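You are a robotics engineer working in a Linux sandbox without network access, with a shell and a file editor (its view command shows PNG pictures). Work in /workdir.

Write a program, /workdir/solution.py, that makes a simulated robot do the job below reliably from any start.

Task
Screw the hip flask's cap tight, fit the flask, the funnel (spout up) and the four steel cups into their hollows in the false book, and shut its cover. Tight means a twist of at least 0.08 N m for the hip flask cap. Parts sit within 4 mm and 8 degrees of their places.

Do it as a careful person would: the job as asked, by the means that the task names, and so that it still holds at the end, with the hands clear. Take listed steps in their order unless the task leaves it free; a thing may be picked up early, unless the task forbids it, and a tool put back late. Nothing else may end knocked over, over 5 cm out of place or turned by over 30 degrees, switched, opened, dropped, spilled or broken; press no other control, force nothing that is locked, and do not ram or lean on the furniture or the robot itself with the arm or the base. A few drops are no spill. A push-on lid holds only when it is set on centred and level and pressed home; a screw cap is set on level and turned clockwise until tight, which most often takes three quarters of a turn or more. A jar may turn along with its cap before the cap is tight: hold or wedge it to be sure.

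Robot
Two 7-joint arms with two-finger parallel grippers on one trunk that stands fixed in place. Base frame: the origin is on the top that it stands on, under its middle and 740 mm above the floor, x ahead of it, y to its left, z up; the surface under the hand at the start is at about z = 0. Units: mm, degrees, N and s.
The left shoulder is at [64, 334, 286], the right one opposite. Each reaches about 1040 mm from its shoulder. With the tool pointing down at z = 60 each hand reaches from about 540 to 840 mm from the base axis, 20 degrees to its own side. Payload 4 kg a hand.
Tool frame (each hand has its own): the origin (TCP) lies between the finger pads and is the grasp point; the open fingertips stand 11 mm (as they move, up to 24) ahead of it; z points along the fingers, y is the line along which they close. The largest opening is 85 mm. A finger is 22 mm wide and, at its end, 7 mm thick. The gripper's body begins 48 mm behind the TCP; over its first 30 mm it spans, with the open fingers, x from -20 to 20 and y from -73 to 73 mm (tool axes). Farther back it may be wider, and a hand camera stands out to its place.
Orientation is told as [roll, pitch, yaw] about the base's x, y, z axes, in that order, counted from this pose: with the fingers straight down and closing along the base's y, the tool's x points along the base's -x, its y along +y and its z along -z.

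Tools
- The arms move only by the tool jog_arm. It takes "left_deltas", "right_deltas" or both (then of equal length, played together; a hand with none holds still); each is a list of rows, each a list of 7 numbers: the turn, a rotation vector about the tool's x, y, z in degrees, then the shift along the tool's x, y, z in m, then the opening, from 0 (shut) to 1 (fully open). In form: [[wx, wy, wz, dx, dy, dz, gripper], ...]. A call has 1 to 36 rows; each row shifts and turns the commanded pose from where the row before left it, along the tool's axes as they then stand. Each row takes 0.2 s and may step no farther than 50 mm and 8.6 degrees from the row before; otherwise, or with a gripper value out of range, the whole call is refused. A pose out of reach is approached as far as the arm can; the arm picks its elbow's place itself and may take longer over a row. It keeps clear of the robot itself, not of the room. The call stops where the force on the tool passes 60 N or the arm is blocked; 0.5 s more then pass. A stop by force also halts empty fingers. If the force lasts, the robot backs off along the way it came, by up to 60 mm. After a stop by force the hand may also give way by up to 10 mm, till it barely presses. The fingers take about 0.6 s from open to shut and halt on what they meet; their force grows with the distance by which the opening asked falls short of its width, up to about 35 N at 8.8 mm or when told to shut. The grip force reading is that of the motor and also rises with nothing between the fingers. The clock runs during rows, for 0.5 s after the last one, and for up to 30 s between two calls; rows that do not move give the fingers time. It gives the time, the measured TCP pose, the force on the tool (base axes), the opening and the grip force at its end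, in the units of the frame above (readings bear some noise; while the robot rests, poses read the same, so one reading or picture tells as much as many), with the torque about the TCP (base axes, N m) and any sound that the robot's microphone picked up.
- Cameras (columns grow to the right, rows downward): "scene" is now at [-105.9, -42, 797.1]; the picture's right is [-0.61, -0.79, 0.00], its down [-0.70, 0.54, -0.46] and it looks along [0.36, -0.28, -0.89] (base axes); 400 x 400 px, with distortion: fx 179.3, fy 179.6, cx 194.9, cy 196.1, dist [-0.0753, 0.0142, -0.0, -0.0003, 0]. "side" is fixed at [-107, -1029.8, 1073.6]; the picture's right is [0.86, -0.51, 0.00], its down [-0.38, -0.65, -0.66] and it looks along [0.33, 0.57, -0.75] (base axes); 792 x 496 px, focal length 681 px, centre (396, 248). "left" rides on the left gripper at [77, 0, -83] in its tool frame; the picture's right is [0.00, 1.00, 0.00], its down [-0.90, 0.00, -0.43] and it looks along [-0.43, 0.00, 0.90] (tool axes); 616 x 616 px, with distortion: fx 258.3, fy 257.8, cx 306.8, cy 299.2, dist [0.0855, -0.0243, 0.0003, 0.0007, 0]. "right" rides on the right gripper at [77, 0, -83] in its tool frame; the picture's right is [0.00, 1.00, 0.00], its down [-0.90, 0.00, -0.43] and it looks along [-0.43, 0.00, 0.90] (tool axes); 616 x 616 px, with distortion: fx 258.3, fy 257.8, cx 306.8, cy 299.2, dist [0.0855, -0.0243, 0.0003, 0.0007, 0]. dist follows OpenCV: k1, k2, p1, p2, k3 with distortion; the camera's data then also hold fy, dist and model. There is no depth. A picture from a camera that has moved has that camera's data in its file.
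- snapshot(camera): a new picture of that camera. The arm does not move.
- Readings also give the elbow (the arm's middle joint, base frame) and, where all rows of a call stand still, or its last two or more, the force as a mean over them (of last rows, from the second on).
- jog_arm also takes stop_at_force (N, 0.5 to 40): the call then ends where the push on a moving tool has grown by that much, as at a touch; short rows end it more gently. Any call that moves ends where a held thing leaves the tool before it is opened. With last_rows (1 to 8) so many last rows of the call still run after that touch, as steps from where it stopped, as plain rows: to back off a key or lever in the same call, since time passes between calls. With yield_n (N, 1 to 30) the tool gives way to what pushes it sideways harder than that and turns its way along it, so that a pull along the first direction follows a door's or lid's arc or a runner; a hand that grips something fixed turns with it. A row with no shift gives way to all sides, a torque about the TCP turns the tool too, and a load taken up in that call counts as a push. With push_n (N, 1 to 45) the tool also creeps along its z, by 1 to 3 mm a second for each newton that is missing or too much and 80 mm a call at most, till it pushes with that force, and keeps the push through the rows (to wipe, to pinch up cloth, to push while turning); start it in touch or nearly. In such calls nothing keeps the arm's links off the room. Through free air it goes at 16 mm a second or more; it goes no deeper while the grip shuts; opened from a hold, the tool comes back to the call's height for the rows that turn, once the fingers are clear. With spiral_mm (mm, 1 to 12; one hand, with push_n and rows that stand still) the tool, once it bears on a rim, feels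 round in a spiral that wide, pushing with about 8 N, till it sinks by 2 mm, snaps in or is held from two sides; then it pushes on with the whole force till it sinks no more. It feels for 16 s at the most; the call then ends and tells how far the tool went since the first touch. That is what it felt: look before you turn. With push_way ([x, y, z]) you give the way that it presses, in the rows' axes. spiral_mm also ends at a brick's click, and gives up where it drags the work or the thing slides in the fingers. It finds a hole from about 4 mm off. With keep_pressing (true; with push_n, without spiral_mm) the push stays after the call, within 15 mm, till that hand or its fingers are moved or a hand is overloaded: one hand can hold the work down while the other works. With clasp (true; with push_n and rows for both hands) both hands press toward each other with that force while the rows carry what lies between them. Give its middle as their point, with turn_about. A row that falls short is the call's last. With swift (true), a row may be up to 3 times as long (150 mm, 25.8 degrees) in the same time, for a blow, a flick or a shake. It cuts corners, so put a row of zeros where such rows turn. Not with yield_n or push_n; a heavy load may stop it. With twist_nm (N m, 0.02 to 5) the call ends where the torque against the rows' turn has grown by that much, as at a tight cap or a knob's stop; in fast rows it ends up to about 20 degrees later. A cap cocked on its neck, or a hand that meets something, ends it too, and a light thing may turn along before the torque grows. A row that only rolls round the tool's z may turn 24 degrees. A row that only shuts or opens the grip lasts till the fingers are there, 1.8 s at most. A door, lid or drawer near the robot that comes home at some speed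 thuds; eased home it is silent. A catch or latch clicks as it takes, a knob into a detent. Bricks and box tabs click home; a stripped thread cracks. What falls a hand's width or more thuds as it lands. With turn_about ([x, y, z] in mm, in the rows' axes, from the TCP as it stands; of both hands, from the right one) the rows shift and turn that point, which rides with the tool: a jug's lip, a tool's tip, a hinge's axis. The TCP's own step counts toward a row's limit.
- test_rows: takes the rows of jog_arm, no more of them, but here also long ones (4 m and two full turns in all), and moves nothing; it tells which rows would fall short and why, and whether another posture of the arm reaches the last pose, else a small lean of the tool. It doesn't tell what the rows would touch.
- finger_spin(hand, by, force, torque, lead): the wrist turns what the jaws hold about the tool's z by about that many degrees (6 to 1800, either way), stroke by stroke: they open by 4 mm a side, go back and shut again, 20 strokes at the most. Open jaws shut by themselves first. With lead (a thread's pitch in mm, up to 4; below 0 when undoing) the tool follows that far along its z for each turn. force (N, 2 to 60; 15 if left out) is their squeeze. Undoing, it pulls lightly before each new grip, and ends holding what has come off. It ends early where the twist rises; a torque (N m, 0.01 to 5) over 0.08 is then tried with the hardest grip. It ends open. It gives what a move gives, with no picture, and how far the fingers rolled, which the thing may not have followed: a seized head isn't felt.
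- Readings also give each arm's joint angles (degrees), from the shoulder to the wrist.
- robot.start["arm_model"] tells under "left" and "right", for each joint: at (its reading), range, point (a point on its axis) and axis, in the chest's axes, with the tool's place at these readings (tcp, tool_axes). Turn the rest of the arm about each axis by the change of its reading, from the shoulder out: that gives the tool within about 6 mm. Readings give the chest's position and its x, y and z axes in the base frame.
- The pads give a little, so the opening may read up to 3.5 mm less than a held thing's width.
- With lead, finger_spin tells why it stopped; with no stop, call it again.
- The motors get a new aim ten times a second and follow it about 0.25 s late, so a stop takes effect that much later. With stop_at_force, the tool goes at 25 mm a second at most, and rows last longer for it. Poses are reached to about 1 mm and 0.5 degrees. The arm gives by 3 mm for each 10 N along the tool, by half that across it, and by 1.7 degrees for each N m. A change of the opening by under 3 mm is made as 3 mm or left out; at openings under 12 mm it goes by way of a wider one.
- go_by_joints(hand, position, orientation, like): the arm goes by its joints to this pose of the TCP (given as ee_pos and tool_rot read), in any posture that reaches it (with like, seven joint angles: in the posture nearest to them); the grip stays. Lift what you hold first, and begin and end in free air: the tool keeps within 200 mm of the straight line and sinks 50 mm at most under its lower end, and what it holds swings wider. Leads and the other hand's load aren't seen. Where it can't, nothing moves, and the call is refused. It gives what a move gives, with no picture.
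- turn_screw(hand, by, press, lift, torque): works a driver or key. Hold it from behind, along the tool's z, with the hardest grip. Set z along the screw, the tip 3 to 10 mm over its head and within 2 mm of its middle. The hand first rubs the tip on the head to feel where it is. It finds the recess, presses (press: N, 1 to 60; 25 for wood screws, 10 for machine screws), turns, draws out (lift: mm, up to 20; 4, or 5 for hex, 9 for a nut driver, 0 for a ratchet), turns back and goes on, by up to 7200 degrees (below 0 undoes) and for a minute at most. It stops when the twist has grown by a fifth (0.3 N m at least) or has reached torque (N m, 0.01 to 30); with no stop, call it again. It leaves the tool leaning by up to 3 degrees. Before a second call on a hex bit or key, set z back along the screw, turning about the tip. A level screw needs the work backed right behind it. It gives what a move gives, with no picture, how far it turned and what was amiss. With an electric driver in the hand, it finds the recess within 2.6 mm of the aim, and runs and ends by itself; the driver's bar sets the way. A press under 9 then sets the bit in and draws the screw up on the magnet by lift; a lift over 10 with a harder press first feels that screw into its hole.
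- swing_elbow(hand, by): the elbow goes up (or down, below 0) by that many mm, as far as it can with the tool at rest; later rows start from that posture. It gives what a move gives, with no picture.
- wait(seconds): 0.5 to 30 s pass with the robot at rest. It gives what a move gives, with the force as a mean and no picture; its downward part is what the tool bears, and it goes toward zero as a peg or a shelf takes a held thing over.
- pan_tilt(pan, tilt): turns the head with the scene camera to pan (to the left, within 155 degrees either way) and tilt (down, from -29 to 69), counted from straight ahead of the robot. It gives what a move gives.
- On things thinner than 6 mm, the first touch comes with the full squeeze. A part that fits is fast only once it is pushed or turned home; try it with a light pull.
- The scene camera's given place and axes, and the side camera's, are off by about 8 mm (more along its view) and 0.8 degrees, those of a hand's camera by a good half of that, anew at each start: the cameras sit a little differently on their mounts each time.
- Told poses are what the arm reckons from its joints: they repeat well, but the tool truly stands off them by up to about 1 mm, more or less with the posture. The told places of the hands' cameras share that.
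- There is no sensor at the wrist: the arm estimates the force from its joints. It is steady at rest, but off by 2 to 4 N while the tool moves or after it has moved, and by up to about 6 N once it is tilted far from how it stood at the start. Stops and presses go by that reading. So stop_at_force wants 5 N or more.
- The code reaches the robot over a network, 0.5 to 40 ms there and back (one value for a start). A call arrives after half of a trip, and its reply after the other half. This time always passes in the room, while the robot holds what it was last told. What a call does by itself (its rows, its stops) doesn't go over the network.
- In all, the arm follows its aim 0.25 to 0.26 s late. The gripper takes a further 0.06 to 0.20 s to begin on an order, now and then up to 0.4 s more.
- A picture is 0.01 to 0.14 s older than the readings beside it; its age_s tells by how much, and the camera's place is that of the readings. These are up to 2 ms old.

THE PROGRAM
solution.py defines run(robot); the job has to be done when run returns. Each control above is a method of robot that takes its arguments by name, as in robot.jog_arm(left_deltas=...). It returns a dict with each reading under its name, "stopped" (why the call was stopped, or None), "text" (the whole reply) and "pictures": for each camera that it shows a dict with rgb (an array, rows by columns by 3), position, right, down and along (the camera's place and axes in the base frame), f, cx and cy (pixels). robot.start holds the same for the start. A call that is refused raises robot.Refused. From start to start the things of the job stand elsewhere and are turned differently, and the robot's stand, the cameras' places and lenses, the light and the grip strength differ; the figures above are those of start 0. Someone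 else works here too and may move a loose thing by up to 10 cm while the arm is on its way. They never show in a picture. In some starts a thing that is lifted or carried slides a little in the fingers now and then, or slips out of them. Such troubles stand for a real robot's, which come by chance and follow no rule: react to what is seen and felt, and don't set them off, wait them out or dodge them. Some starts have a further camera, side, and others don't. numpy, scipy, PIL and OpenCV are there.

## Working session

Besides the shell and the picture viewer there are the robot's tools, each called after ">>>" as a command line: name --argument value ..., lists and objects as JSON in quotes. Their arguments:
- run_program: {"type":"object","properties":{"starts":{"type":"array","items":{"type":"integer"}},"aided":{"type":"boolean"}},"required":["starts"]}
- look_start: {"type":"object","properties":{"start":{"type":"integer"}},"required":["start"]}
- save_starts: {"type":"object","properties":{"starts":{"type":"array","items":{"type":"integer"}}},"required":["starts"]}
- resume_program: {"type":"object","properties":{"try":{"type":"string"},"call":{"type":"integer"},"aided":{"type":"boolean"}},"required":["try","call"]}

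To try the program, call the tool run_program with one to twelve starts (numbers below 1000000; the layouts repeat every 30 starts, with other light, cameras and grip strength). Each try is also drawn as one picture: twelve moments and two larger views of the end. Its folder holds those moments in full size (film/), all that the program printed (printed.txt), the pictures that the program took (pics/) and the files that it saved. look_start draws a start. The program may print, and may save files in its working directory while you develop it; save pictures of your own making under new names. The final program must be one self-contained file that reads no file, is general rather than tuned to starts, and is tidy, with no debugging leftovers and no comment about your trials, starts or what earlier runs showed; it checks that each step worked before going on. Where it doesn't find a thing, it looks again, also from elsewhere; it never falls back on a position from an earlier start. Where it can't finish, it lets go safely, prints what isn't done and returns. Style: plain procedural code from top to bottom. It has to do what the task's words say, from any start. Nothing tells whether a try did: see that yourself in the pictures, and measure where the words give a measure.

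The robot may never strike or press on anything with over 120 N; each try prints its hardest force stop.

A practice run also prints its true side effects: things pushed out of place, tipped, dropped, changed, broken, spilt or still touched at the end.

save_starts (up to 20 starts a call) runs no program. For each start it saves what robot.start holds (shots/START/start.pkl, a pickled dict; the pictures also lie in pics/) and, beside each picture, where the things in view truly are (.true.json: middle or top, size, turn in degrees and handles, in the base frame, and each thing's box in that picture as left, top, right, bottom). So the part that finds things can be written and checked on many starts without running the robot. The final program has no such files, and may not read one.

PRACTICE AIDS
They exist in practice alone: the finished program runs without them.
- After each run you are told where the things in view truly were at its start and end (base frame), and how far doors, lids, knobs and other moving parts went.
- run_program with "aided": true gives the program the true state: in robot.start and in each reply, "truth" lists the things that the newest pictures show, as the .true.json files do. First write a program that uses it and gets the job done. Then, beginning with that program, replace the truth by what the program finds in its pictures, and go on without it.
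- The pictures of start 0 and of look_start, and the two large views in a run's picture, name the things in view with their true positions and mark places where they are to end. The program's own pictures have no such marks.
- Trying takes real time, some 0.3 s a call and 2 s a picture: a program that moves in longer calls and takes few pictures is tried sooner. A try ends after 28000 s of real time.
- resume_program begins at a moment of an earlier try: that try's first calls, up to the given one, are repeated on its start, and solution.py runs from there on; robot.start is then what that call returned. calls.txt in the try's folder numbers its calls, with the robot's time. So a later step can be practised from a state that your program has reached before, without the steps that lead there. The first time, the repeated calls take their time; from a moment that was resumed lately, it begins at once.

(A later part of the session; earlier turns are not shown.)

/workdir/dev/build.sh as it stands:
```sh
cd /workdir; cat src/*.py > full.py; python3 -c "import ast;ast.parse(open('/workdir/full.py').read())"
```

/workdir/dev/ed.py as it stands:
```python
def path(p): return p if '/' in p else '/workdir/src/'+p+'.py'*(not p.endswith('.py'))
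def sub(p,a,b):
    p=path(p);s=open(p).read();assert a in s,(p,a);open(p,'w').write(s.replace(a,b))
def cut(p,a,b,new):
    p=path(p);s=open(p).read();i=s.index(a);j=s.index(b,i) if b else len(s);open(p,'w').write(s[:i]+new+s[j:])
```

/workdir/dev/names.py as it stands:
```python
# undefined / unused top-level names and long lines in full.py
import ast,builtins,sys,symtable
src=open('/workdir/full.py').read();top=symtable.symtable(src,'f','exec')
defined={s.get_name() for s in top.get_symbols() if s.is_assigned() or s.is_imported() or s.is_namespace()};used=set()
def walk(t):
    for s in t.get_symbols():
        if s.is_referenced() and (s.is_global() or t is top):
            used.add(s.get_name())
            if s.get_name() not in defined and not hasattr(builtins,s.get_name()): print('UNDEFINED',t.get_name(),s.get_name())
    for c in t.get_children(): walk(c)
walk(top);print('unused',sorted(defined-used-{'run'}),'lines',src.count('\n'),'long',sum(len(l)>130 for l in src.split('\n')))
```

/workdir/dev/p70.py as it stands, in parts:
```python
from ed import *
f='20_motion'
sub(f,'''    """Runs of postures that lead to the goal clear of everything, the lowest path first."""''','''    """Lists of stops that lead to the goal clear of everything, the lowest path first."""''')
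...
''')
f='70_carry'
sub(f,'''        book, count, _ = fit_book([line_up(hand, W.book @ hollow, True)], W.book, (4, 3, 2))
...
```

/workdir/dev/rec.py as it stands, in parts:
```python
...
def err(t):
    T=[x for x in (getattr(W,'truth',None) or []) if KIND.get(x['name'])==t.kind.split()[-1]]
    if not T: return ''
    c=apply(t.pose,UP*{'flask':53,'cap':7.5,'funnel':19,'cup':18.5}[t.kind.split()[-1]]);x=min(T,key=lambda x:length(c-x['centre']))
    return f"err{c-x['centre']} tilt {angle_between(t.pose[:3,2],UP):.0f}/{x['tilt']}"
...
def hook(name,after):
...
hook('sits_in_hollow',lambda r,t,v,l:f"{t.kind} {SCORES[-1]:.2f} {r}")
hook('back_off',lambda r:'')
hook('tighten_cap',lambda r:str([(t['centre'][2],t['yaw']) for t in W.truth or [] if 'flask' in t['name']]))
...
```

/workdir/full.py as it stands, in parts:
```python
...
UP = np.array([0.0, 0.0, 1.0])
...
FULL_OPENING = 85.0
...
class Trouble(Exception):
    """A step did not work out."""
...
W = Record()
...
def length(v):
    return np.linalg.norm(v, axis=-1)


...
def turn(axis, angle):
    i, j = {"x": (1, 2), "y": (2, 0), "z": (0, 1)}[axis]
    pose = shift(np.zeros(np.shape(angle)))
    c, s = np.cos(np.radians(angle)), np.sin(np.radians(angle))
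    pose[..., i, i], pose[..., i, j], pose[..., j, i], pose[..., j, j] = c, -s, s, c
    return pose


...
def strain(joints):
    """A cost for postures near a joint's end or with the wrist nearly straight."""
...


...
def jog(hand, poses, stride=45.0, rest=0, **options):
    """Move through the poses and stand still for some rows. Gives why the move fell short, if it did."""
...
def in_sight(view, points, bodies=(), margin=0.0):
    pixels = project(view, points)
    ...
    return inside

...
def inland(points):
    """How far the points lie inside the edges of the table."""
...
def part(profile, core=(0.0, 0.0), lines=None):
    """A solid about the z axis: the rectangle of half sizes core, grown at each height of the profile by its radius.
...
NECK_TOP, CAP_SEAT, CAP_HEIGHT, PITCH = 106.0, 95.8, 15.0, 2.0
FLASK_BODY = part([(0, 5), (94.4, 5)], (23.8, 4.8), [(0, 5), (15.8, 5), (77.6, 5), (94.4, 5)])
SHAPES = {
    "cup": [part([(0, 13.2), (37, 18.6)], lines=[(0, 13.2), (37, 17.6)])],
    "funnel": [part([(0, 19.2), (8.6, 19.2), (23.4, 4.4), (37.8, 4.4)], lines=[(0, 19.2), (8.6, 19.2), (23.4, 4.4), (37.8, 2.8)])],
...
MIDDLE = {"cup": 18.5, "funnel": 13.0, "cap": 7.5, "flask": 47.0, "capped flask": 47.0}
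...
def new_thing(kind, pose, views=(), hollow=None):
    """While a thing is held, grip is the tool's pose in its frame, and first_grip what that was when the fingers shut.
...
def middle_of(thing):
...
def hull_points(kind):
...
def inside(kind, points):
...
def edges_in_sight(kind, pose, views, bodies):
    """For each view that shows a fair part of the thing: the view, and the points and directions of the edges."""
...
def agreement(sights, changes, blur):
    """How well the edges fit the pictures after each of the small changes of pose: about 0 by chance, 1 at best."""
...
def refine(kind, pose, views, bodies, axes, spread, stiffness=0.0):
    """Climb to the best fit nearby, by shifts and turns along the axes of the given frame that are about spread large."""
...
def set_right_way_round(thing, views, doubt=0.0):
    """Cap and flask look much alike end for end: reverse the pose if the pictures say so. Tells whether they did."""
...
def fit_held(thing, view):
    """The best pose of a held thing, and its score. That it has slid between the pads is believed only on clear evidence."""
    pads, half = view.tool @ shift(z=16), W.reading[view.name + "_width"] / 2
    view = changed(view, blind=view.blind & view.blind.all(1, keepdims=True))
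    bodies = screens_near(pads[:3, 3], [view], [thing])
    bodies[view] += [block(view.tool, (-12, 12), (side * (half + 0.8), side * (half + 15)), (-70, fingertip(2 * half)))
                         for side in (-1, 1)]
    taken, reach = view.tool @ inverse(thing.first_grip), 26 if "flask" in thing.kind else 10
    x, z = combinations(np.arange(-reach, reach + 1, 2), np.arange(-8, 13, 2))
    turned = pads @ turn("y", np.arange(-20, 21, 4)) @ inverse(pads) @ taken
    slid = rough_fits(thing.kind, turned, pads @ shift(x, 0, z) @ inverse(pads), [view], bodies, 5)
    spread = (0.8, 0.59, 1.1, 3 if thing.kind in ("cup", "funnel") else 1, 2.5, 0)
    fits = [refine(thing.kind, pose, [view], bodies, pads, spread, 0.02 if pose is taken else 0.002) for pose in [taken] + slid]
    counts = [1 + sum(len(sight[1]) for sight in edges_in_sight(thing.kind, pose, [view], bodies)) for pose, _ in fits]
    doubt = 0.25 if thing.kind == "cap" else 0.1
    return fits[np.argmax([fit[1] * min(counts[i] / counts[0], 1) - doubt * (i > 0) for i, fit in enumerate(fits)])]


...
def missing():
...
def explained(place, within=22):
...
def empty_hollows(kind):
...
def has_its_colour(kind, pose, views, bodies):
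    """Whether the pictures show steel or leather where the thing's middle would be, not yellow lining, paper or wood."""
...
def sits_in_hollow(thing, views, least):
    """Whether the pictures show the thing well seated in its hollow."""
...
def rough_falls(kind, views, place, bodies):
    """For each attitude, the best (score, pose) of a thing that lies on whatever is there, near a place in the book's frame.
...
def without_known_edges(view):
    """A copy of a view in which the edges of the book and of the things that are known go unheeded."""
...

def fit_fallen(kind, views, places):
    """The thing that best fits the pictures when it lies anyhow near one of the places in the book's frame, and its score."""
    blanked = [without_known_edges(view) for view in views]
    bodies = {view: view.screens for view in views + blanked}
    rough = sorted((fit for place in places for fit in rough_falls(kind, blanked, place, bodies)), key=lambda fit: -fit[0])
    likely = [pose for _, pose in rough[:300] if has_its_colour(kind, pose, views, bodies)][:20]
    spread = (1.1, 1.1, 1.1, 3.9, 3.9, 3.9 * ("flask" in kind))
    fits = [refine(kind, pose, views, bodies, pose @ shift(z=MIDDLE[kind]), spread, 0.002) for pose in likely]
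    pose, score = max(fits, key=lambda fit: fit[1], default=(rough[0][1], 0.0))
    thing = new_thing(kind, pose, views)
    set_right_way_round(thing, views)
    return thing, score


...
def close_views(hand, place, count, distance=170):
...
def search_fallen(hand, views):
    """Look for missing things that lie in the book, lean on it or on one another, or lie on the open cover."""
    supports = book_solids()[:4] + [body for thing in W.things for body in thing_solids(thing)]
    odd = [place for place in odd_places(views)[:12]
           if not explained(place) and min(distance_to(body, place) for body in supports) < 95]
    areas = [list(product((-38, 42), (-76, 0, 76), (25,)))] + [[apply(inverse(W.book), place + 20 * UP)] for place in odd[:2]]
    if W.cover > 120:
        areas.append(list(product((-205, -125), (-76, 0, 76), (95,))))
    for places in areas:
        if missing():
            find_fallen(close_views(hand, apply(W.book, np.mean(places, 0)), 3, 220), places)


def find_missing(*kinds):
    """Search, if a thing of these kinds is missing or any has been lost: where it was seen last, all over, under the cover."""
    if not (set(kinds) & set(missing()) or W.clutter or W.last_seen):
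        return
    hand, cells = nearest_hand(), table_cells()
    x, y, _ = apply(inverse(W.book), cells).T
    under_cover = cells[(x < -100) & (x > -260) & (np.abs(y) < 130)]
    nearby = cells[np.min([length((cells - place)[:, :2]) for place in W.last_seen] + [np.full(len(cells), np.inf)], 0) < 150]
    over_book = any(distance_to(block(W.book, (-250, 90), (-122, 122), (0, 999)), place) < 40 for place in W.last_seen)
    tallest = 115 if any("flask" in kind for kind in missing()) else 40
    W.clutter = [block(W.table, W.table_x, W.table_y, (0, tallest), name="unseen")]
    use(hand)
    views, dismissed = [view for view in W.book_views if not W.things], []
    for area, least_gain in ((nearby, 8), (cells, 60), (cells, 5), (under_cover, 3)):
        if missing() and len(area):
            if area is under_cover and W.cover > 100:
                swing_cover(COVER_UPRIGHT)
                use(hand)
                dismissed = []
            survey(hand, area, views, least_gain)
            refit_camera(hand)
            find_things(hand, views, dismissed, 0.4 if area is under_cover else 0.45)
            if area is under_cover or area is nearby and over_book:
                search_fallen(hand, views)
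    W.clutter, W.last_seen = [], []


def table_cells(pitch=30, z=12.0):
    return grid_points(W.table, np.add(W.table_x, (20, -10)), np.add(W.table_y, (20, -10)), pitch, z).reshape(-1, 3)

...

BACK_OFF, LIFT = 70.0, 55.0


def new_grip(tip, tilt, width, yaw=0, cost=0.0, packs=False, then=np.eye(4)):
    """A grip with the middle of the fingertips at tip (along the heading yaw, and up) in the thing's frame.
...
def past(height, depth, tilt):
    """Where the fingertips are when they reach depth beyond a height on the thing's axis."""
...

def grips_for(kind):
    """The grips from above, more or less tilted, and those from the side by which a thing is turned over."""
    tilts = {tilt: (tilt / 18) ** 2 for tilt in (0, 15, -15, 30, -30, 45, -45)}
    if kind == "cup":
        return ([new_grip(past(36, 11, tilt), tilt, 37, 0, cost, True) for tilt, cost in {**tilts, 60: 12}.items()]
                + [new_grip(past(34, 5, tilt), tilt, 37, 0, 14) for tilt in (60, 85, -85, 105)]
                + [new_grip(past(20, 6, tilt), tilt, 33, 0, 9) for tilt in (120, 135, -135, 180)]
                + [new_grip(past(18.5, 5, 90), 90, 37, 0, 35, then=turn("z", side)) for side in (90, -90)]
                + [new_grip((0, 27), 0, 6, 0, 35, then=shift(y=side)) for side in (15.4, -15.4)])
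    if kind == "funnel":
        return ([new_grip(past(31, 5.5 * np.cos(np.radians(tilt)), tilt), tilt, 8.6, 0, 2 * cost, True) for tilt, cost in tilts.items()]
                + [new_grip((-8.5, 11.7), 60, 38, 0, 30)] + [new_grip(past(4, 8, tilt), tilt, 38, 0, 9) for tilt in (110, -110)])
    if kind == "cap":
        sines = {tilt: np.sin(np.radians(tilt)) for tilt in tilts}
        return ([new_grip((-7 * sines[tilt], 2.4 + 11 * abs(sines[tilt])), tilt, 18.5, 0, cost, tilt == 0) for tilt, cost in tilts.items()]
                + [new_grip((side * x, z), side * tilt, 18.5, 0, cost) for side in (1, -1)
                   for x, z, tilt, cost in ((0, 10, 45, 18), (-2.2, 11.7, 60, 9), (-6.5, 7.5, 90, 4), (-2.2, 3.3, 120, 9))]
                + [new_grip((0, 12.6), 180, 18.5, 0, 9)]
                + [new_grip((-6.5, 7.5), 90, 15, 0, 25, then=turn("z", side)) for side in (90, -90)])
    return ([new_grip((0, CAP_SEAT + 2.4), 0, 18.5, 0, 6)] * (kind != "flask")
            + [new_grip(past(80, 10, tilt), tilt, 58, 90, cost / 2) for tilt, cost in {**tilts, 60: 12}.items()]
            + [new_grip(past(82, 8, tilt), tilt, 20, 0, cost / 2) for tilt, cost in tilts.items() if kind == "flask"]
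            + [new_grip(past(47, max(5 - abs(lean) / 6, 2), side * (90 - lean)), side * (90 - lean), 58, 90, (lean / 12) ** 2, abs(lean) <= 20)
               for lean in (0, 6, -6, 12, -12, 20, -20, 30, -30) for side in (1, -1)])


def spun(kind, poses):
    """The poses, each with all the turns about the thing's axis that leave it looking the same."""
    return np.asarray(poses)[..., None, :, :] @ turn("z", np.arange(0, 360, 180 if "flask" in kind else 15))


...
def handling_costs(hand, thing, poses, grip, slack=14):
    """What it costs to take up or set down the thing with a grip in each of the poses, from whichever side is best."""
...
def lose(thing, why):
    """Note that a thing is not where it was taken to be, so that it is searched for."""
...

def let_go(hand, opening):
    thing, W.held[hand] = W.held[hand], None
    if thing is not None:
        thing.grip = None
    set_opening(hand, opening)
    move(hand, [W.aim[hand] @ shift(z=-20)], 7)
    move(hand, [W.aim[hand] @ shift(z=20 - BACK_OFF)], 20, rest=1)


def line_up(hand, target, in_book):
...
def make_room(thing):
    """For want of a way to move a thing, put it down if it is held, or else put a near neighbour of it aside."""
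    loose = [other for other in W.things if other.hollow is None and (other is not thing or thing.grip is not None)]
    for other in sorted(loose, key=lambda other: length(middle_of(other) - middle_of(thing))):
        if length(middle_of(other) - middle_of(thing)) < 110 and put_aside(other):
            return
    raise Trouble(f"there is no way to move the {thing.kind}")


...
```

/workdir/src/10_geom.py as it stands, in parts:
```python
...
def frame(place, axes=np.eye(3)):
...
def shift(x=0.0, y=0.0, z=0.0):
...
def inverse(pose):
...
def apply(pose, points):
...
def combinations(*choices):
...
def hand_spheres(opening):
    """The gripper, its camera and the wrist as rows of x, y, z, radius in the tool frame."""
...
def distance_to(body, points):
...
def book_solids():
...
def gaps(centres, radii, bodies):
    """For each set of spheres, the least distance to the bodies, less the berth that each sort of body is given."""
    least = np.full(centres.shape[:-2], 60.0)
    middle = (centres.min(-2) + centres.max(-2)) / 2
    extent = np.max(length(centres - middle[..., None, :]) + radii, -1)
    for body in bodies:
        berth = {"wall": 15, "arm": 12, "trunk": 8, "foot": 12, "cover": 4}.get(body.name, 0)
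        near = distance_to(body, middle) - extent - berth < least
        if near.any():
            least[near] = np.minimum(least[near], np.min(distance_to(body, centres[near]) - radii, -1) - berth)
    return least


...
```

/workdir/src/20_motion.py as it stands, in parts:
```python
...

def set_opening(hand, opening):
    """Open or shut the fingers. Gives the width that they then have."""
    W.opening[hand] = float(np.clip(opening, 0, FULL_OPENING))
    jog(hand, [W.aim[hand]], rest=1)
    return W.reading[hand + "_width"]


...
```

View /workdir/v/a.png

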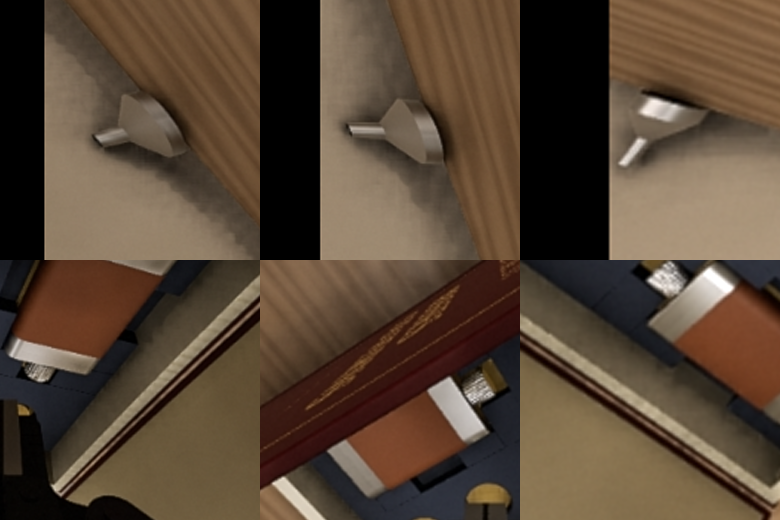

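```bash
cd /workdir && cat > dev/p71.py <<'E'
from ed import *
sub('45_things','(37, 17.6)','(37, 17.3)')
f='20_motion'
sub(f,'''def set_opening(hand, opening):
    """Open or shut the fingers. Gives the width that they then have."""
    W.opening[hand] = float(np.clip(opening, 0, FULL_OPENING))
    jog(hand, [W.aim[hand]], rest=1)''','''def set_opening(hand, opening, aside=0.0):
    """Open or shut the fingers, and shift their middle aside. Gives the width that they then have."""
    W.opening[hand] = float(np.clip(opening, 0, FULL_OPENING))
    jog(hand, [W.aim[hand] @ shift(y=aside)], rest=2 if aside else 1)''')
f='70_carry'
sub(f,'''def let_go(hand, opening):
    thing, W.held[hand] = W.held[hand], None
    if thing is not None:
        thing.grip = None
    set_opening(hand, opening)
''','''def let_go(hand, opening):
    """Open the fingers, giving way to the book if they are close to its wall, and draw them back."""
    thing, W.held[hand] = W.held[hand], None
    if thing is not None:
        thing.grip = None
    spheres, sides = hand_spheres(min(opening, FULL_OPENING)), (0.0, -1.8, 1.8)
    room = gaps(apply(W.aim[hand] @ shift(y=sides), spheres[:, :3]), spheres[:, 3], book_solids())
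    set_opening(hand, opening, sides[np.argmax(np.minimum(room, 6) + (1, 0, 0))])
''')
sub(f,'''    raise Trouble(f"there is no way to move the {thing.kind}")
''','''    if thing.grip is None:
        lose(thing, "lies where no hand can get it")
    raise Trouble(f"there is no way to move the {thing.kind}")
''')
f='55_fallen'
cut(f,'def fit_fallen',None,'''def refine_fallen(kind, pose, views):
    spread = (1.1, 1.1, 1.1, 3.9, 3.9, 3.9 * ("flask" in kind))
    return refine(kind, pose, views, {view: view.screens for view in views}, pose @ shift(z=MIDDLE[kind]), spread, 0.002)


def fit_fallen(kind, views, places):
    """The thing that best fits the pictures when it lies anyhow near one of the places in the book's frame, and its score."""
    blanked = [without_known_edges(view) for view in views]
    bodies = {view: view.screens for view in views + blanked}
    rough = sorted((fit for place in places for fit in rough_falls(kind, blanked, place, bodies)), key=lambda fit: -fit[0])
    likely = [pose for _, pose in rough[:300] if has_its_colour(kind, pose, views, bodies)][:20]
    pose, score = max((refine_fallen(kind, pose, views) for pose in likely), key=lambda fit: fit[1], default=(rough[0][1], 0.0))
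    thing = new_thing(kind, pose, views)
    set_right_way_round(thing, views)
    return thing, score


def borne_out(thing, views):
    """Whether further pictures show a fallen thing as it was fitted. They also serve to improve its pose."""
    thing.views = views + thing.views
    thing.pose = refine_fallen(thing.kind, thing.pose, thing.views)[0]
    sights = edges_in_sight(thing.kind, thing.pose, views, {view: view.screens for view in views})
    return agreement(sights, shift(*combinations(*[(-0.7, 0, 0.7)] * 3)), 0).max() > (0.27 if "flask" in thing.kind else 0.33)


def find_fallen(hand, places):
    """Add the missing things that sit in their hollows, or lie askew near places in the book's frame."""
    views = close_views(hand, apply(W.book, np.mean(places, 0)), 3, 220)
    for kind in missing():
        seated = [new_thing(kind, W.book @ hollow, hollow=hollow) for hollow in empty_hollows(kind)]
        found = [thing for thing in seated if sits_in_hollow(thing, views, 0.42)]
        if not found:
            thing, score = fit_fallen(kind, views, places)
            if score > (0.35 if "flask" in kind else 0.46) and borne_out(thing, close_views(hand, middle_of(thing), 2)):
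                found = [thing]
        W.things += found[:1]


''')
f='60_look'
sub(f,'find_fallen(close_views(hand, apply(W.book, np.mean(places, 0)), 3, 220), places)','find_fallen(hand, places)')
sub(f,'''    W.clutter, W.last_seen = [], []
''','''    W.clutter, W.last_seen = [], []
    # The wall is known only roughly, but it cannot be nearer than a thing that lies before it.
    for thing in W.things:
        W.walls[0].inverse[1, 3] -= max(28 - distance_to(W.walls[0], middle_of(thing)), 0)
''')
sub('/workdir/dev/rec.py',"hook('back_off'","hook('borne_out',lambda r,t,v:f\"{t.kind} {r} {err(t)}\")\nhook('back_off'")
E
cd dev && python3 p71.py && cd .. && sh dev/build.sh && python3 dev/names.py | tail -5; cat dev/fall.sh; timeout 570 sh dev/fall.sh 2>&1 | tail -35 | cut -c1-200
```

```text
unused [] lines 2349 long 15
cd /workdir/dev; export OMP_NUM_THREADS=1 OPENBLAS_NUM_THREADS=1; rm -f log.txt; (python3 f1.py 0 >/tmp/a 2>&1 & python3 f1.py 1 >/tmp/b 2>&1; wait); sort -n /tmp/a /tmp/b
0 133s cpu10 MB135 cov91.0 RF0 Rc0 RG0 M35]-75w20 plan_carry plan_carry FAIL the capped flask lies where no hand can get it ['pack', 'carry', 'make_move', 'make_room', 'lose']
1 102s cpu17 MB139 Rc-15 Rc0 RG0 M35]-75w58 plan_carry plan_carry FAIL the capped flask lies where no hand can get it ['pack', 'carry', 'make_move', 'make_room', 'lose']
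2 85s cpu10 MB146 Rc0 RG0 M35]-75w20 plan_carry plan_carry FAIL the capped flask lies where no hand can get it ['pack', 'carry', 'make_move', 'make_room', 'lose']
3 104s cpu9 MB139 RF15 Rc0 RG0 M70]-75w20 plan_carry plan_carry FAIL the capped flask lies where no hand can get it ['pack', 'carry', 'make_move', 'make_room', 'lose']
4 111s cpu8 MB146 RF84 Rc0 RG0 M12]75w20 plan_carry plan_carry FAIL the capped flask lies where no hand can get it ['pack', 'carry', 'make_move', 'make_room', 'lose']
5 78s cpu8 MB141 Rc0 RG0 M70]-75w20 plan_carry plan_carry FAIL the capped flask lies where no hand can get it ['pack', 'carry', 'make_move', 'make_room', 'lose']
6 76s cpu9 MB146 Rc0 RG0 M35]-75w58 ~3 plan_carry plan_carry FAIL the capped flask lies where no hand can get it ['pack', 'carry', 'make_move', 'make_room', 'lose']
7 167s cpu33 MB141 Rc90 Rc60 RF84 Rc0 RG0 M35]-75w20 ~4 plan_carry ~6 plan_carry FAIL the capped flask lies where no hand can get it ['pack', 'carry', 'make_move', 'make_room', 'lose']
8 76s cpu7 MB146 Rc0 RG0 M35]-75w20 ~5 plan_carry ~3 plan_carry FAIL the capped flask lies where no hand can get it ['pack', 'carry', 'make_move', 'make_room', 'lose']
9 86s cpu9 MB141 Rc0 RG0 M35]-75w20 plan_carry plan_carry FAIL the capped flask lies where no hand can get it ['pack', 'carry', 'make_move', 'make_room', 'lose']
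10 91s cpu9 MB146 Rc0 RG0 M35]-75w20 plan_carry plan_carry FAIL the capped flask lies where no hand can get it ['pack', 'carry', 'make_move', 'make_room', 'lose']
11 77s cpu8 MB141 Rc0 RG0 M35]-75w20 plan_carry plan_carry FAIL the capped flask lies where no hand can get it ['pack', 'carry', 'make_move', 'make_room', 'lose']
12 88s cpu7 MB146 Rc0 RG0 M70]-75w58 plan_carry plan_carry FAIL the capped flask lies where no hand can get it ['pack', 'carry', 'make_move', 'make_room', 'lose']
13 92s cpu8 MB141 Rc0 RG0 M70]-75w20 plan_carry plan_carry FAIL the capped flask lies where no hand can get it ['pack', 'carry', 'make_move', 'make_room', 'lose']
14 75s cpu8 MB146 Lc0 LG0 M35]-75w20 plan_carry plan_carry FAIL the capped flask lies where no hand can get it ['pack', 'carry', 'make_move', 'make_room', 'lose']
15 121s cpu10 MB141 RF-45 ~3 Lc0 ~3 LG0 M35]-75w20 plan_carry plan_carry FAIL the capped flask lies where no hand can get it ['pack', 'carry', 'make_move', 'make_room', 'lose']
16 82s cpu8 MB146 Rc0 RG0 M35]-75w20 plan_carry plan_carry FAIL the capped flask lies where no hand can get it ['pack', 'carry', 'make_move', 'make_room', 'lose']
17 83s cpu9 MB141 Rc0 RG0 M70]-75w20 plan_carry plan_carry FAIL the capped flask lies where no hand can get it ['pack', 'carry', 'make_move', 'make_room', 'lose']
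18 108s cpu12 MB146 Rc-15 Rc0 RG0 M35]-75w58 plan_carry plan_carry FAIL the capped flask lies where no hand can get it ['pack', 'carry', 'make_move', 'make_room', 'lose']
19 108s cpu10 MB146 RF-45 Rc0 RG0 M70]-75w58 plan_carry plan_carry FAIL the capped flask lies where no hand can get it ['pack', 'carry', 'make_move', 'make_room', 'lose']
20 78s cpu8 MB146 Rc0 RG0 M70]-75w20 plan_carry plan_carry FAIL the capped flask lies where no hand can get it ['pack', 'carry', 'make_move', 'make_room', 'lose']
21 94s cpu10 MB146 Rc0 RG0 M35]-75w20 plan_carry plan_carry FAIL the capped flask lies where no hand can get it ['pack', 'carry', 'make_move', 'make_room', 'lose']
22 79s cpu8 MB146 Rc0 RG0 M70]-75w20 plan_carry plan_carry FAIL the capped flask lies where no hand can get it ['pack', 'carry', 'make_move', 'make_room', 'lose']
23 92s cpu8 MB146 Rc0 RG0 M35]-75w20 plan_carry plan_carry FAIL the capped flask lies where no hand can get it ['pack', 'carry', 'make_move', 'make_room', 'lose']
24 97s cpu9 MB146 Rc0 RG0 M35]-75w20 plan_carry plan_carry FAIL the capped flask lies where no hand can get it ['pack', 'carry', 'make_move', 'make_room', 'lose']
25 80s cpu10 MB146 Rc0 RG0 M35]-75w20 ~4 plan_carry plan_carry FAIL the capped flask lies where no hand can get it ['pack', 'carry', 'make_move', 'make_room', 'lose']
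26 100s cpu16 MB146 Rc-30 Rc0 RG0 M70]-75w20 plan_carry plan_carry FAIL the capped flask lies where no hand can get it ['pack', 'carry', 'make_move', 'make_room', 'lose']
27 94s cpu9 MB146 Rc0 RG0 M35]-75w58 plan_carry plan_carry FAIL the capped flask lies where no hand can get it ['pack', 'carry', 'make_move', 'make_room', 'lose']
28 99s cpu9 MB146 RF-30 Rc0 RG0 M70]-75w20 plan_carry plan_carry FAIL the capped flask lies where no hand can get it ['pack', 'carry', 'make_move', 'make_room', 'lose']
29 111s cpu10 MB146 cov91.0 Rc0 RG0 M35]-75w58 plan_carry plan_carry FAIL the capped flask lies where no hand can get it ['pack', 'carry', 'make_move', 'make_room', 'lose']
```

```bash
cd /workdir/dev && python3 - <<'E'
from ed import *
sub('10_geom','''"foot": 12, "cover": 4}''','''"foot": 12}''')
E
cd .. && sh dev/build.sh && timeout 575 sh dev/fall.sh > /tmp/fall.txt 2>&1; wc -l /tmp/fall.txt; grep -c FAIL /tmp/fall.txt; grep FAIL /tmp/fall.txt | cut -c1-200 | head -5; cut -d' ' -f1-3 /tmp/fall.txt | tr '\n' ';'
```

```text
64 /tmp/fall.txt
0
  ;  ;  ;  ;  ;  ;  ;  ;  ;  ;  ;  ;  ;  ;  ;  ;  ;  ;  ;  ;  ;  ;  ;  ;  ;  ;  ;  ;  ;  ;  ;  ;  ;  ;  ;  ;  ;  ;  ;  ;  File;  File;  File;  File;  File;  File;  File;  File;  File;  File;  File;  File;  File;  File;  File;  File;  File;  File;  File;  File;AttributeError: 'NoneType' object;AttributeError: 'NoneType' object;Traceback (most recent;Traceback (most recent;
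```

```bash
cd /workdir && tail -22 /tmp/a | cut -c1-170; cat dev/f1.py | cut -c1-220
```

```text
  File "/workdir/full.py", line 1870, in make_move
    set_down(plan.hand, plan.target, hollow)
    ~~~~~~~~^^^^^^^^^^^^^^^^^^^^^^^^^^^^^^^^
  File "/workdir/dev/rec.py", line 66, in g
    try: r=f(*a,**k)
           ~^^^^^^^^
  File "/workdir/full.py", line 1848, in set_down
    if not (feel_into_hollow(hand, hollow) if in_book else feel_for_table(hand, target)):
            ~~~~~~~~~~~~~~~~^^^^^^^^^^^^^^
  File "/workdir/full.py", line 1825, in feel_into_hollow
    book, count, share = measure_book(line_up(hand, W.book @ hollow, True))
                         ~~~~~~~~~~~~^^^^^^^^^^^^^^^^^^^^^^^^^^^^^^^^^^^^^^
  File "/workdir/full.py", line 1272, in measure_book
    fit = max(fit, fit_book([view], spot_book(view)[1]), key=lambda fit: fit[1])
                                    ~~~~~~~~~^^^^^^
  File "/workdir/full.py", line 707, in spot_book
    colour = sample(colours(view), project(view, points))
                    ~~~~~~~^^^^^^
  File "/workdir/full.py", line 564, in colours
    return np.log(view.rgb.astype(np.float32) + 16) @ np.float32([[1 / 3, 1, 1], [1 / 3, 0, -1], [1 / 3, -1, 0]])
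                  ^^^^^^^^
AttributeError: 'NoneType' object has no attribute 'rgb'
from fake import *
full.screens_near=lambda p,v,*a:{v[0]:[]};full.refine=lambda k,p,*a:(p,1)
full.print=lambda *a:0;full.flask_below=lambda f,*a:f.pose
_m=full.meeting
def mt(h,f):
    r=_m(h,f);W.robot.w[OTHER[h]]=r[1].width;return r
full.meeting=mt
for s in (map(int,sys.argv[2:]) if sys.argv[2:] else range(int(sys.argv[1]),30,2)):
    LOG.clear();t=time.time();res='ok'
    try:
        setup(s);use(min(OTHER,key=lambda h:length(W.shoulder[h]-W.book[:3,3])));flask,cap=the('flask'),the('cap')
        h=ready_cap(cap)
        stand_flask(h,flask);set_cap_on(h,flask,cap);W.things=[x for x in W.things if x is not cap];W.parts=['capped flask']+PARTS[2:];flask.kind='capped flask'
        flask.pose=flask.pose@turn('z',s*37);note_grip(h,flask,grips_for(flask.kind)[0],inverse(flask.pose)@tool_pose(h));move(h,[shift(z=60)@W.aim[h]])
        hold=full.hold_body(h,flask);full.let_go(OTHER[h],hold.width+24)
        for k in('capped flask','funnel','cup'): pack(k)
        full.swing_cover(COVER_AJAR)
    except Trouble as e: res='FAIL '+str(e)+' '+str([f.name for f in traceback.extract_tb(e.__traceback__) if f.name!='g'][1:])
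    o=[]
    for l in LOG:
        w=l.split()
        if w[1]=='take' and w[2]!='TROUBLE': o.append(w[2][0].upper()+{'flask':'F','capped':'G','cap':'c','funnel':'N','cup':'u'}[w[3]]+w[w.index('tilt')+1])
        if w[1]=='meeting' and w[2]!='TROUBLE': o.append('M'+w[w.index('tilt')-1]+w[w.index('tilt')+1]+w[w.index('tilt')+2])
        if w[1]=='swing_cover': o.append('cov'+w[3])
        if w[1]=='detour': o.append('~'+w[2])
        if w[1]=='BYJOINTS' or 'NONE' in w: o.append(w[1])
    print(s,f"{W.reading['time']:.0f}s cpu{time.time()-t:.0f} MB{resource.getrusage(0).ru_maxrss//1024}",' '.join(o),res,flush=True)
    if sys.argv[1]=='v': print('\n'.join(LOG))
```

```bash
cd /workdir && sed -i 's/^full.print=lambda \*a:0;/full.print=lambda *a:0;full.measure_book=lambda v:(W.book,99,1);/' dev/f1.py && timeout 575 sh dev/fall.sh > /tmp/fall.txt 2>&1; wc -l /tmp/fall.txt; grep -c FAIL /tmp/fall.txt; grep FAIL /tmp/fall.txt | cut -c1-200 | head -5; cut -d' ' -f1-3 /tmp/fall.txt | head -30| tr '\n' ';'
```

```text
30 /tmp/fall.txt
0
0 353s cpu33;1 325s cpu24;2 294s cpu18;3 255s cpu14;4 298s cpu18;5 241s cpu13;6 278s cpu17;7 339s cpu33;8 250s cpu12;9 240s cpu13;10 321s cpu16;11 240s cpu14;12 250s cpu12;13 239s cpu13;14 264s cpu17;15 341s cpu15;16 304s cpu17;17 233s cpu14;18 269s cpu19;19 265s cpu17;20 226s cpu12;21 319s cpu17;22 235s cpu13;23 293s cpu17;24 280s cpu18;25 259s cpu16;26 253s cpu21;27 304s cpu15;28 261s cpu15;29 298s cpu16;
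```

```bash
cd /workdir && awk 'length>120' full.py | wc -l; awk 'length>130 {print FILENAME": "$0}' src/*.py | sed 's/src\///'
```

```text
70
10_geom.py:     side += [(x, half + y, tip - z, r) for x in (-7, 7) for y, z, r in ((7.5, 26, 5.5), (7.5, 37, 6.5), (18, 45, 7), (25.5, 51, 7))]
45_things.py:     "funnel": [part([(0, 19.2), (8.6, 19.2), (23.4, 4.4), (37.8, 4.4)], lines=[(0, 19.2), (8.6, 19.2), (23.4, 4.4), (37.8, 2.8)])],
50_find.py:         thing = new_thing(kind, pose, [view for view in views if in_sight(view, apply(pose, hull_points(kind)), view.screens).mean() > 0.6])
50_find.py:         room = min(inland(middle_of(thing)) + 25 * ("flask" not in kind), *(distance_to(body, middle_of(thing)) for body in taken))
60_look.py:         if thing.kind in missing() and not explained(place * (1, 1, 0), 4) and all(length(place - other) > 20 for other in dismissed):
70_carry.py:         return ([new_grip(past(31, 5.5 * np.cos(np.radians(tilt)), tilt), tilt, 8.6, 0, 2 * cost, True) for tilt, cost in tilts.items()]
70_carry.py:         return ([new_grip((-7 * sines[tilt], 2.4 + 11 * abs(sines[tilt])), tilt, 18.5, 0, cost, tilt == 0) for tilt, cost in tilts.items()]
70_carry.py:             + [new_grip(past(47, max(5 - abs(lean) / 6, 2), side * (90 - lean)), side * (90 - lean), 58, 90, (lean / 12) ** 2, abs(lean) <= 20)
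70_carry.py:                 best = Record(cost=costs[index], hand=hand, grip=grip, start=pose, target=targets[index], cover=W.cover, final=final)
70_carry.py:     moves = [handling_costs(hand, thing, poses, grip) + grip.cost / 2 for hand in hands for grip in grips_for(thing.kind) if further]
70_carry.py:             onward += [(handling_costs(hand, thing, targets, grip, 4).min() + grip.cost + toll + 8 * (hand not in W.calibrated), hand, grip)
70_carry.py:     for offsets in ([(0, 0), (1.3, 0), (-1.3, 0)], [(0, 0), (0, 1.3), (0, -1.3)], [(2.4, 0), (-2.4, 0), *product((1.5, -1.5), repeat=2)]):
75_cover.py:                 cost = effort(joints_now(hand), joints[0]) + 3 * strain(joints).max() + (abs(swivel) + 3 * steepness) / 10 + abs(heading) / 45
75_cover.py:     border, ahead, outside = (apply(cover_frame(angles), points + 1.5 * inward + step) for step in (0, np.cross(UP, inward), -inward))
80_cap.py:              for tilt, height in ((90, 45), (75, 38), (-90, 50), (-75, 50), (-60, 50)) for depth, width, yaw in ((5, 20, 0), (14, 58, 90))]
```

```bash
cd /workdir && cp full.py dev/full_pre.py && cat > dev/p72.py <<'E'
from ed import *
sub('10_geom','''    side += [(x, half + y, tip - z, r) for x in (-7, 7) for y, z, r in ((7.5, 26, 5.5), (7.5, 37, 6.5), (18, 45, 7), (25.5, 51, 7))]
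''','''    side += [(x, half + y, tip - z, r) for x in (-7, 7)
             for y, z, r in ((7.5, 26, 5.5), (7.5, 37, 6.5), (18, 45, 7), (25.5, 51, 7))]
''')
sub('45_things','''    "funnel": [part([(0, 19.2), (8.6, 19.2), (23.4, 4.4), (37.8, 4.4)], lines=[(0, 19.2), (8.6, 19.2), (23.4, 4.4), (37.8, 2.8)])],
''','''    "funnel": [part(FUNNEL_CONE + [(37.8, 4.4)], lines=FUNNEL_CONE + [(37.8, 2.8)])],
''')
sub('45_things','SHAPES = {','FUNNEL_CONE = [(0, 19.2), (8.6, 19.2), (23.4, 4.4)]\nSHAPES = {')
sub('50_find','''        thing = new_thing(kind, pose, [view for view in views if in_sight(view, apply(pose, hull_points(kind)), view.screens).mean() > 0.6])
        room = min(inland(middle_of(thing)) + 25 * ("flask" not in kind), *(distance_to(body, middle_of(thing)) for body in taken))
''','''        hull, middle = apply(pose, hull_points(kind)), apply(pose, MIDDLE[kind] * UP)
        thing = new_thing(kind, pose, [view for view in views if in_sight(view, hull, view.screens).mean() > 0.6])
        room = min(inland(middle) + 25 * ("flask" not in kind), *(distance_to(body, middle) for body in taken))
''')
sub('50_find','''                         for side in (-1, 1)]''','''                     for side in (-1, 1)]''')
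sub('60_look','''        if thing.kind in missing() and not explained(place * (1, 1, 0), 4) and all(length(place - other) > 20 for other in dismissed):
''','''        new = not explained(place * (1, 1, 0), 4) and all(length(place - other) > 20 for other in dismissed)
        if new and thing.kind in missing():
''')
f='70_carry'
cut(f,'def grips_for','def spun','''def cup_grips():
    """By the rim, across the body, from end to end, and by the wall with one finger inside."""
    return ([new_grip(past(36, 11, tilt), tilt, 37, 0, cost, True) for tilt, cost in {**TILT_COSTS, 60: 12}.items()]
            + [new_grip(past(34, 5, tilt), tilt, 37, 0, 14) for tilt in (60, 85, -85, 105)]
            + [new_grip(past(20, 6, tilt), tilt, 33, 0, 9) for tilt in (120, 135, -135, 180)]
            + [new_grip(past(18.5, 5, 90), 90, 37, 0, 35, then=turn("z", side)) for side in (90, -90)]
            + [new_grip((0, 27), 0, 6, 0, 35, then=shift(y=side)) for side in (15.4, -15.4)])


def funnel_grips():
    """By the spout, and across the rim."""
    return ([new_grip(past(31, 5.5 * np.cos(np.radians(tilt)), tilt), tilt, 8.6, 0, 2 * cost, True)
             for tilt, cost in TILT_COSTS.items()]
            + [new_grip((-8.5, 11.7), 60, 38, 0, 30)]
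            + [new_grip(past(4, 8, tilt), tilt, 38, 0, 9) for tilt in (110, -110)])


def cap_grips():
    """Across it from above, from the side and from below, and from end to end. The first is the one to screw it on with."""
    sines = {tilt: np.sin(np.radians(tilt)) for tilt in TILT_COSTS}
    sideways = (0, 10, 45, 18), (-2.2, 11.7, 60, 9), (-6.5, 7.5, 90, 4), (-2.2, 3.3, 120, 9)
    return ([new_grip((-7 * sines[tilt], 2.4 + 11 * abs(sines[tilt])), tilt, 18.5, 0, cost, tilt == 0)
             for tilt, cost in TILT_COSTS.items()]
            + [new_grip((side * x, z), side * tilt, 18.5, 0, cost) for side in (1, -1) for x, z, tilt, cost in sideways]
            + [new_grip((0, 12.6), 180, 18.5, 0, 9)]
            + [new_grip((-6.5, 7.5), 90, 15, 0, 25, then=turn("z", side)) for side in (90, -90)])


def flask_grips(capped):
    """By the cap if it has one, by the shoulders, and across the middle of a face."""
    grips = [new_grip((0, CAP_SEAT + 2.4), 0, 18.5, 0, 6)] if capped else []
    grips += [new_grip(past(80, 10, tilt), tilt, 58, 90, cost / 2) for tilt, cost in {**TILT_COSTS, 60: 12}.items()]
    grips += [new_grip(past(82, 8, tilt), tilt, 20, 0, cost / 2) for tilt, cost in TILT_COSTS.items() if not capped]
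    for lean, side in product((0, 6, -6, 12, -12, 20, -20, 30, -30), (1, -1)):
        tilt, depth = side * (90 - lean), max(5 - abs(lean) / 6, 2)
        grips.append(new_grip(past(47, depth, tilt), tilt, 58, 90, (lean / 12) ** 2, abs(lean) <= 20))
    return grips


def grips_for(kind):
    if "flask" in kind:
        return flask_grips(kind != "flask")
    return {"cup": cup_grips, "funnel": funnel_grips, "cap": cap_grips}[kind]()


''')
sub(f,'BACK_OFF, LIFT = 70.0, 55.0\n','BACK_OFF, LIFT = 70.0, 55.0\nTILT_COSTS = {tilt: (tilt / 18) ** 2 for tilt in (0, 15, -15, 30, -30, 45, -45)}\n')
sub(f,'''target=targets[index], cover=W.cover, final=final)''','''target=targets[index],
                              cover=W.cover, final=final)''')
sub(f,'''grip.cost / 2 for hand in hands for grip''','''grip.cost / 2
             for hand in hands for grip''')
sub(f,'''            onward += [(handling_costs(hand, thing, targets, grip, 4).min() + grip.cost + toll + 8 * (hand not in W.calibrated), hand, grip)
                       for hand in OTHER for grip in grips_for(thing.kind) if grip.packs or not packing]
''','''            for hand, grip in product(OTHER, [grip for grip in grips_for(thing.kind) if grip.packs or not packing]):
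                cost = handling_costs(hand, thing, targets, grip, 4).min() + grip.cost
                onward.append((cost + toll + 8 * (hand not in W.calibrated), hand, grip))
''')
sub(f,'''(0, -1.3)], [(2.4, 0)''','''(0, -1.3)],
                    [(2.4, 0)''')
f='75_cover'
sub(f,''' + 3 * strain(joints).max() + (abs(swivel) + 3 * steepness) / 10 + abs(heading) / 45
''',''' + 3 * strain(joints).max()
                cost += (abs(swivel) + 3 * steepness) / 10 + abs(heading) / 45
''')
sub(f,'''inward + step) for step in''','''inward + step)
                              for step in''')
sub('80_cap','''(-60, 50)) for depth,''','''(-60, 50))
             for depth,''')
E
cd dev && python3 p72.py && cd .. && sh dev/build.sh && python3 dev/names.py && python3 - <<'E'
import sys;sys.path[:0]=['/workdir','/workdir/dev']
import full,full_pre,numpy as np
for k in full.SHAPES:
    a,b=full.grips_for(k),full_pre.grips_for(k)
    print(k,len(a)==len(b) and all(np.allclose(x.pose,y.pose) and (x.tilt,x.width,x.cost,x.packs)==(y.tilt,y.width,y.cost,y.packs) for x,y in zip(a,b)))
E
cat solution.py
```

```text
unused [] lines 2380 long 0
cup True
funnel True
cap True
flask True
capped flask True
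import sys; sys.path.insert(0,'/workdir/dev')
from rec import *
def run(robot): guarded(full.run,robot)
```

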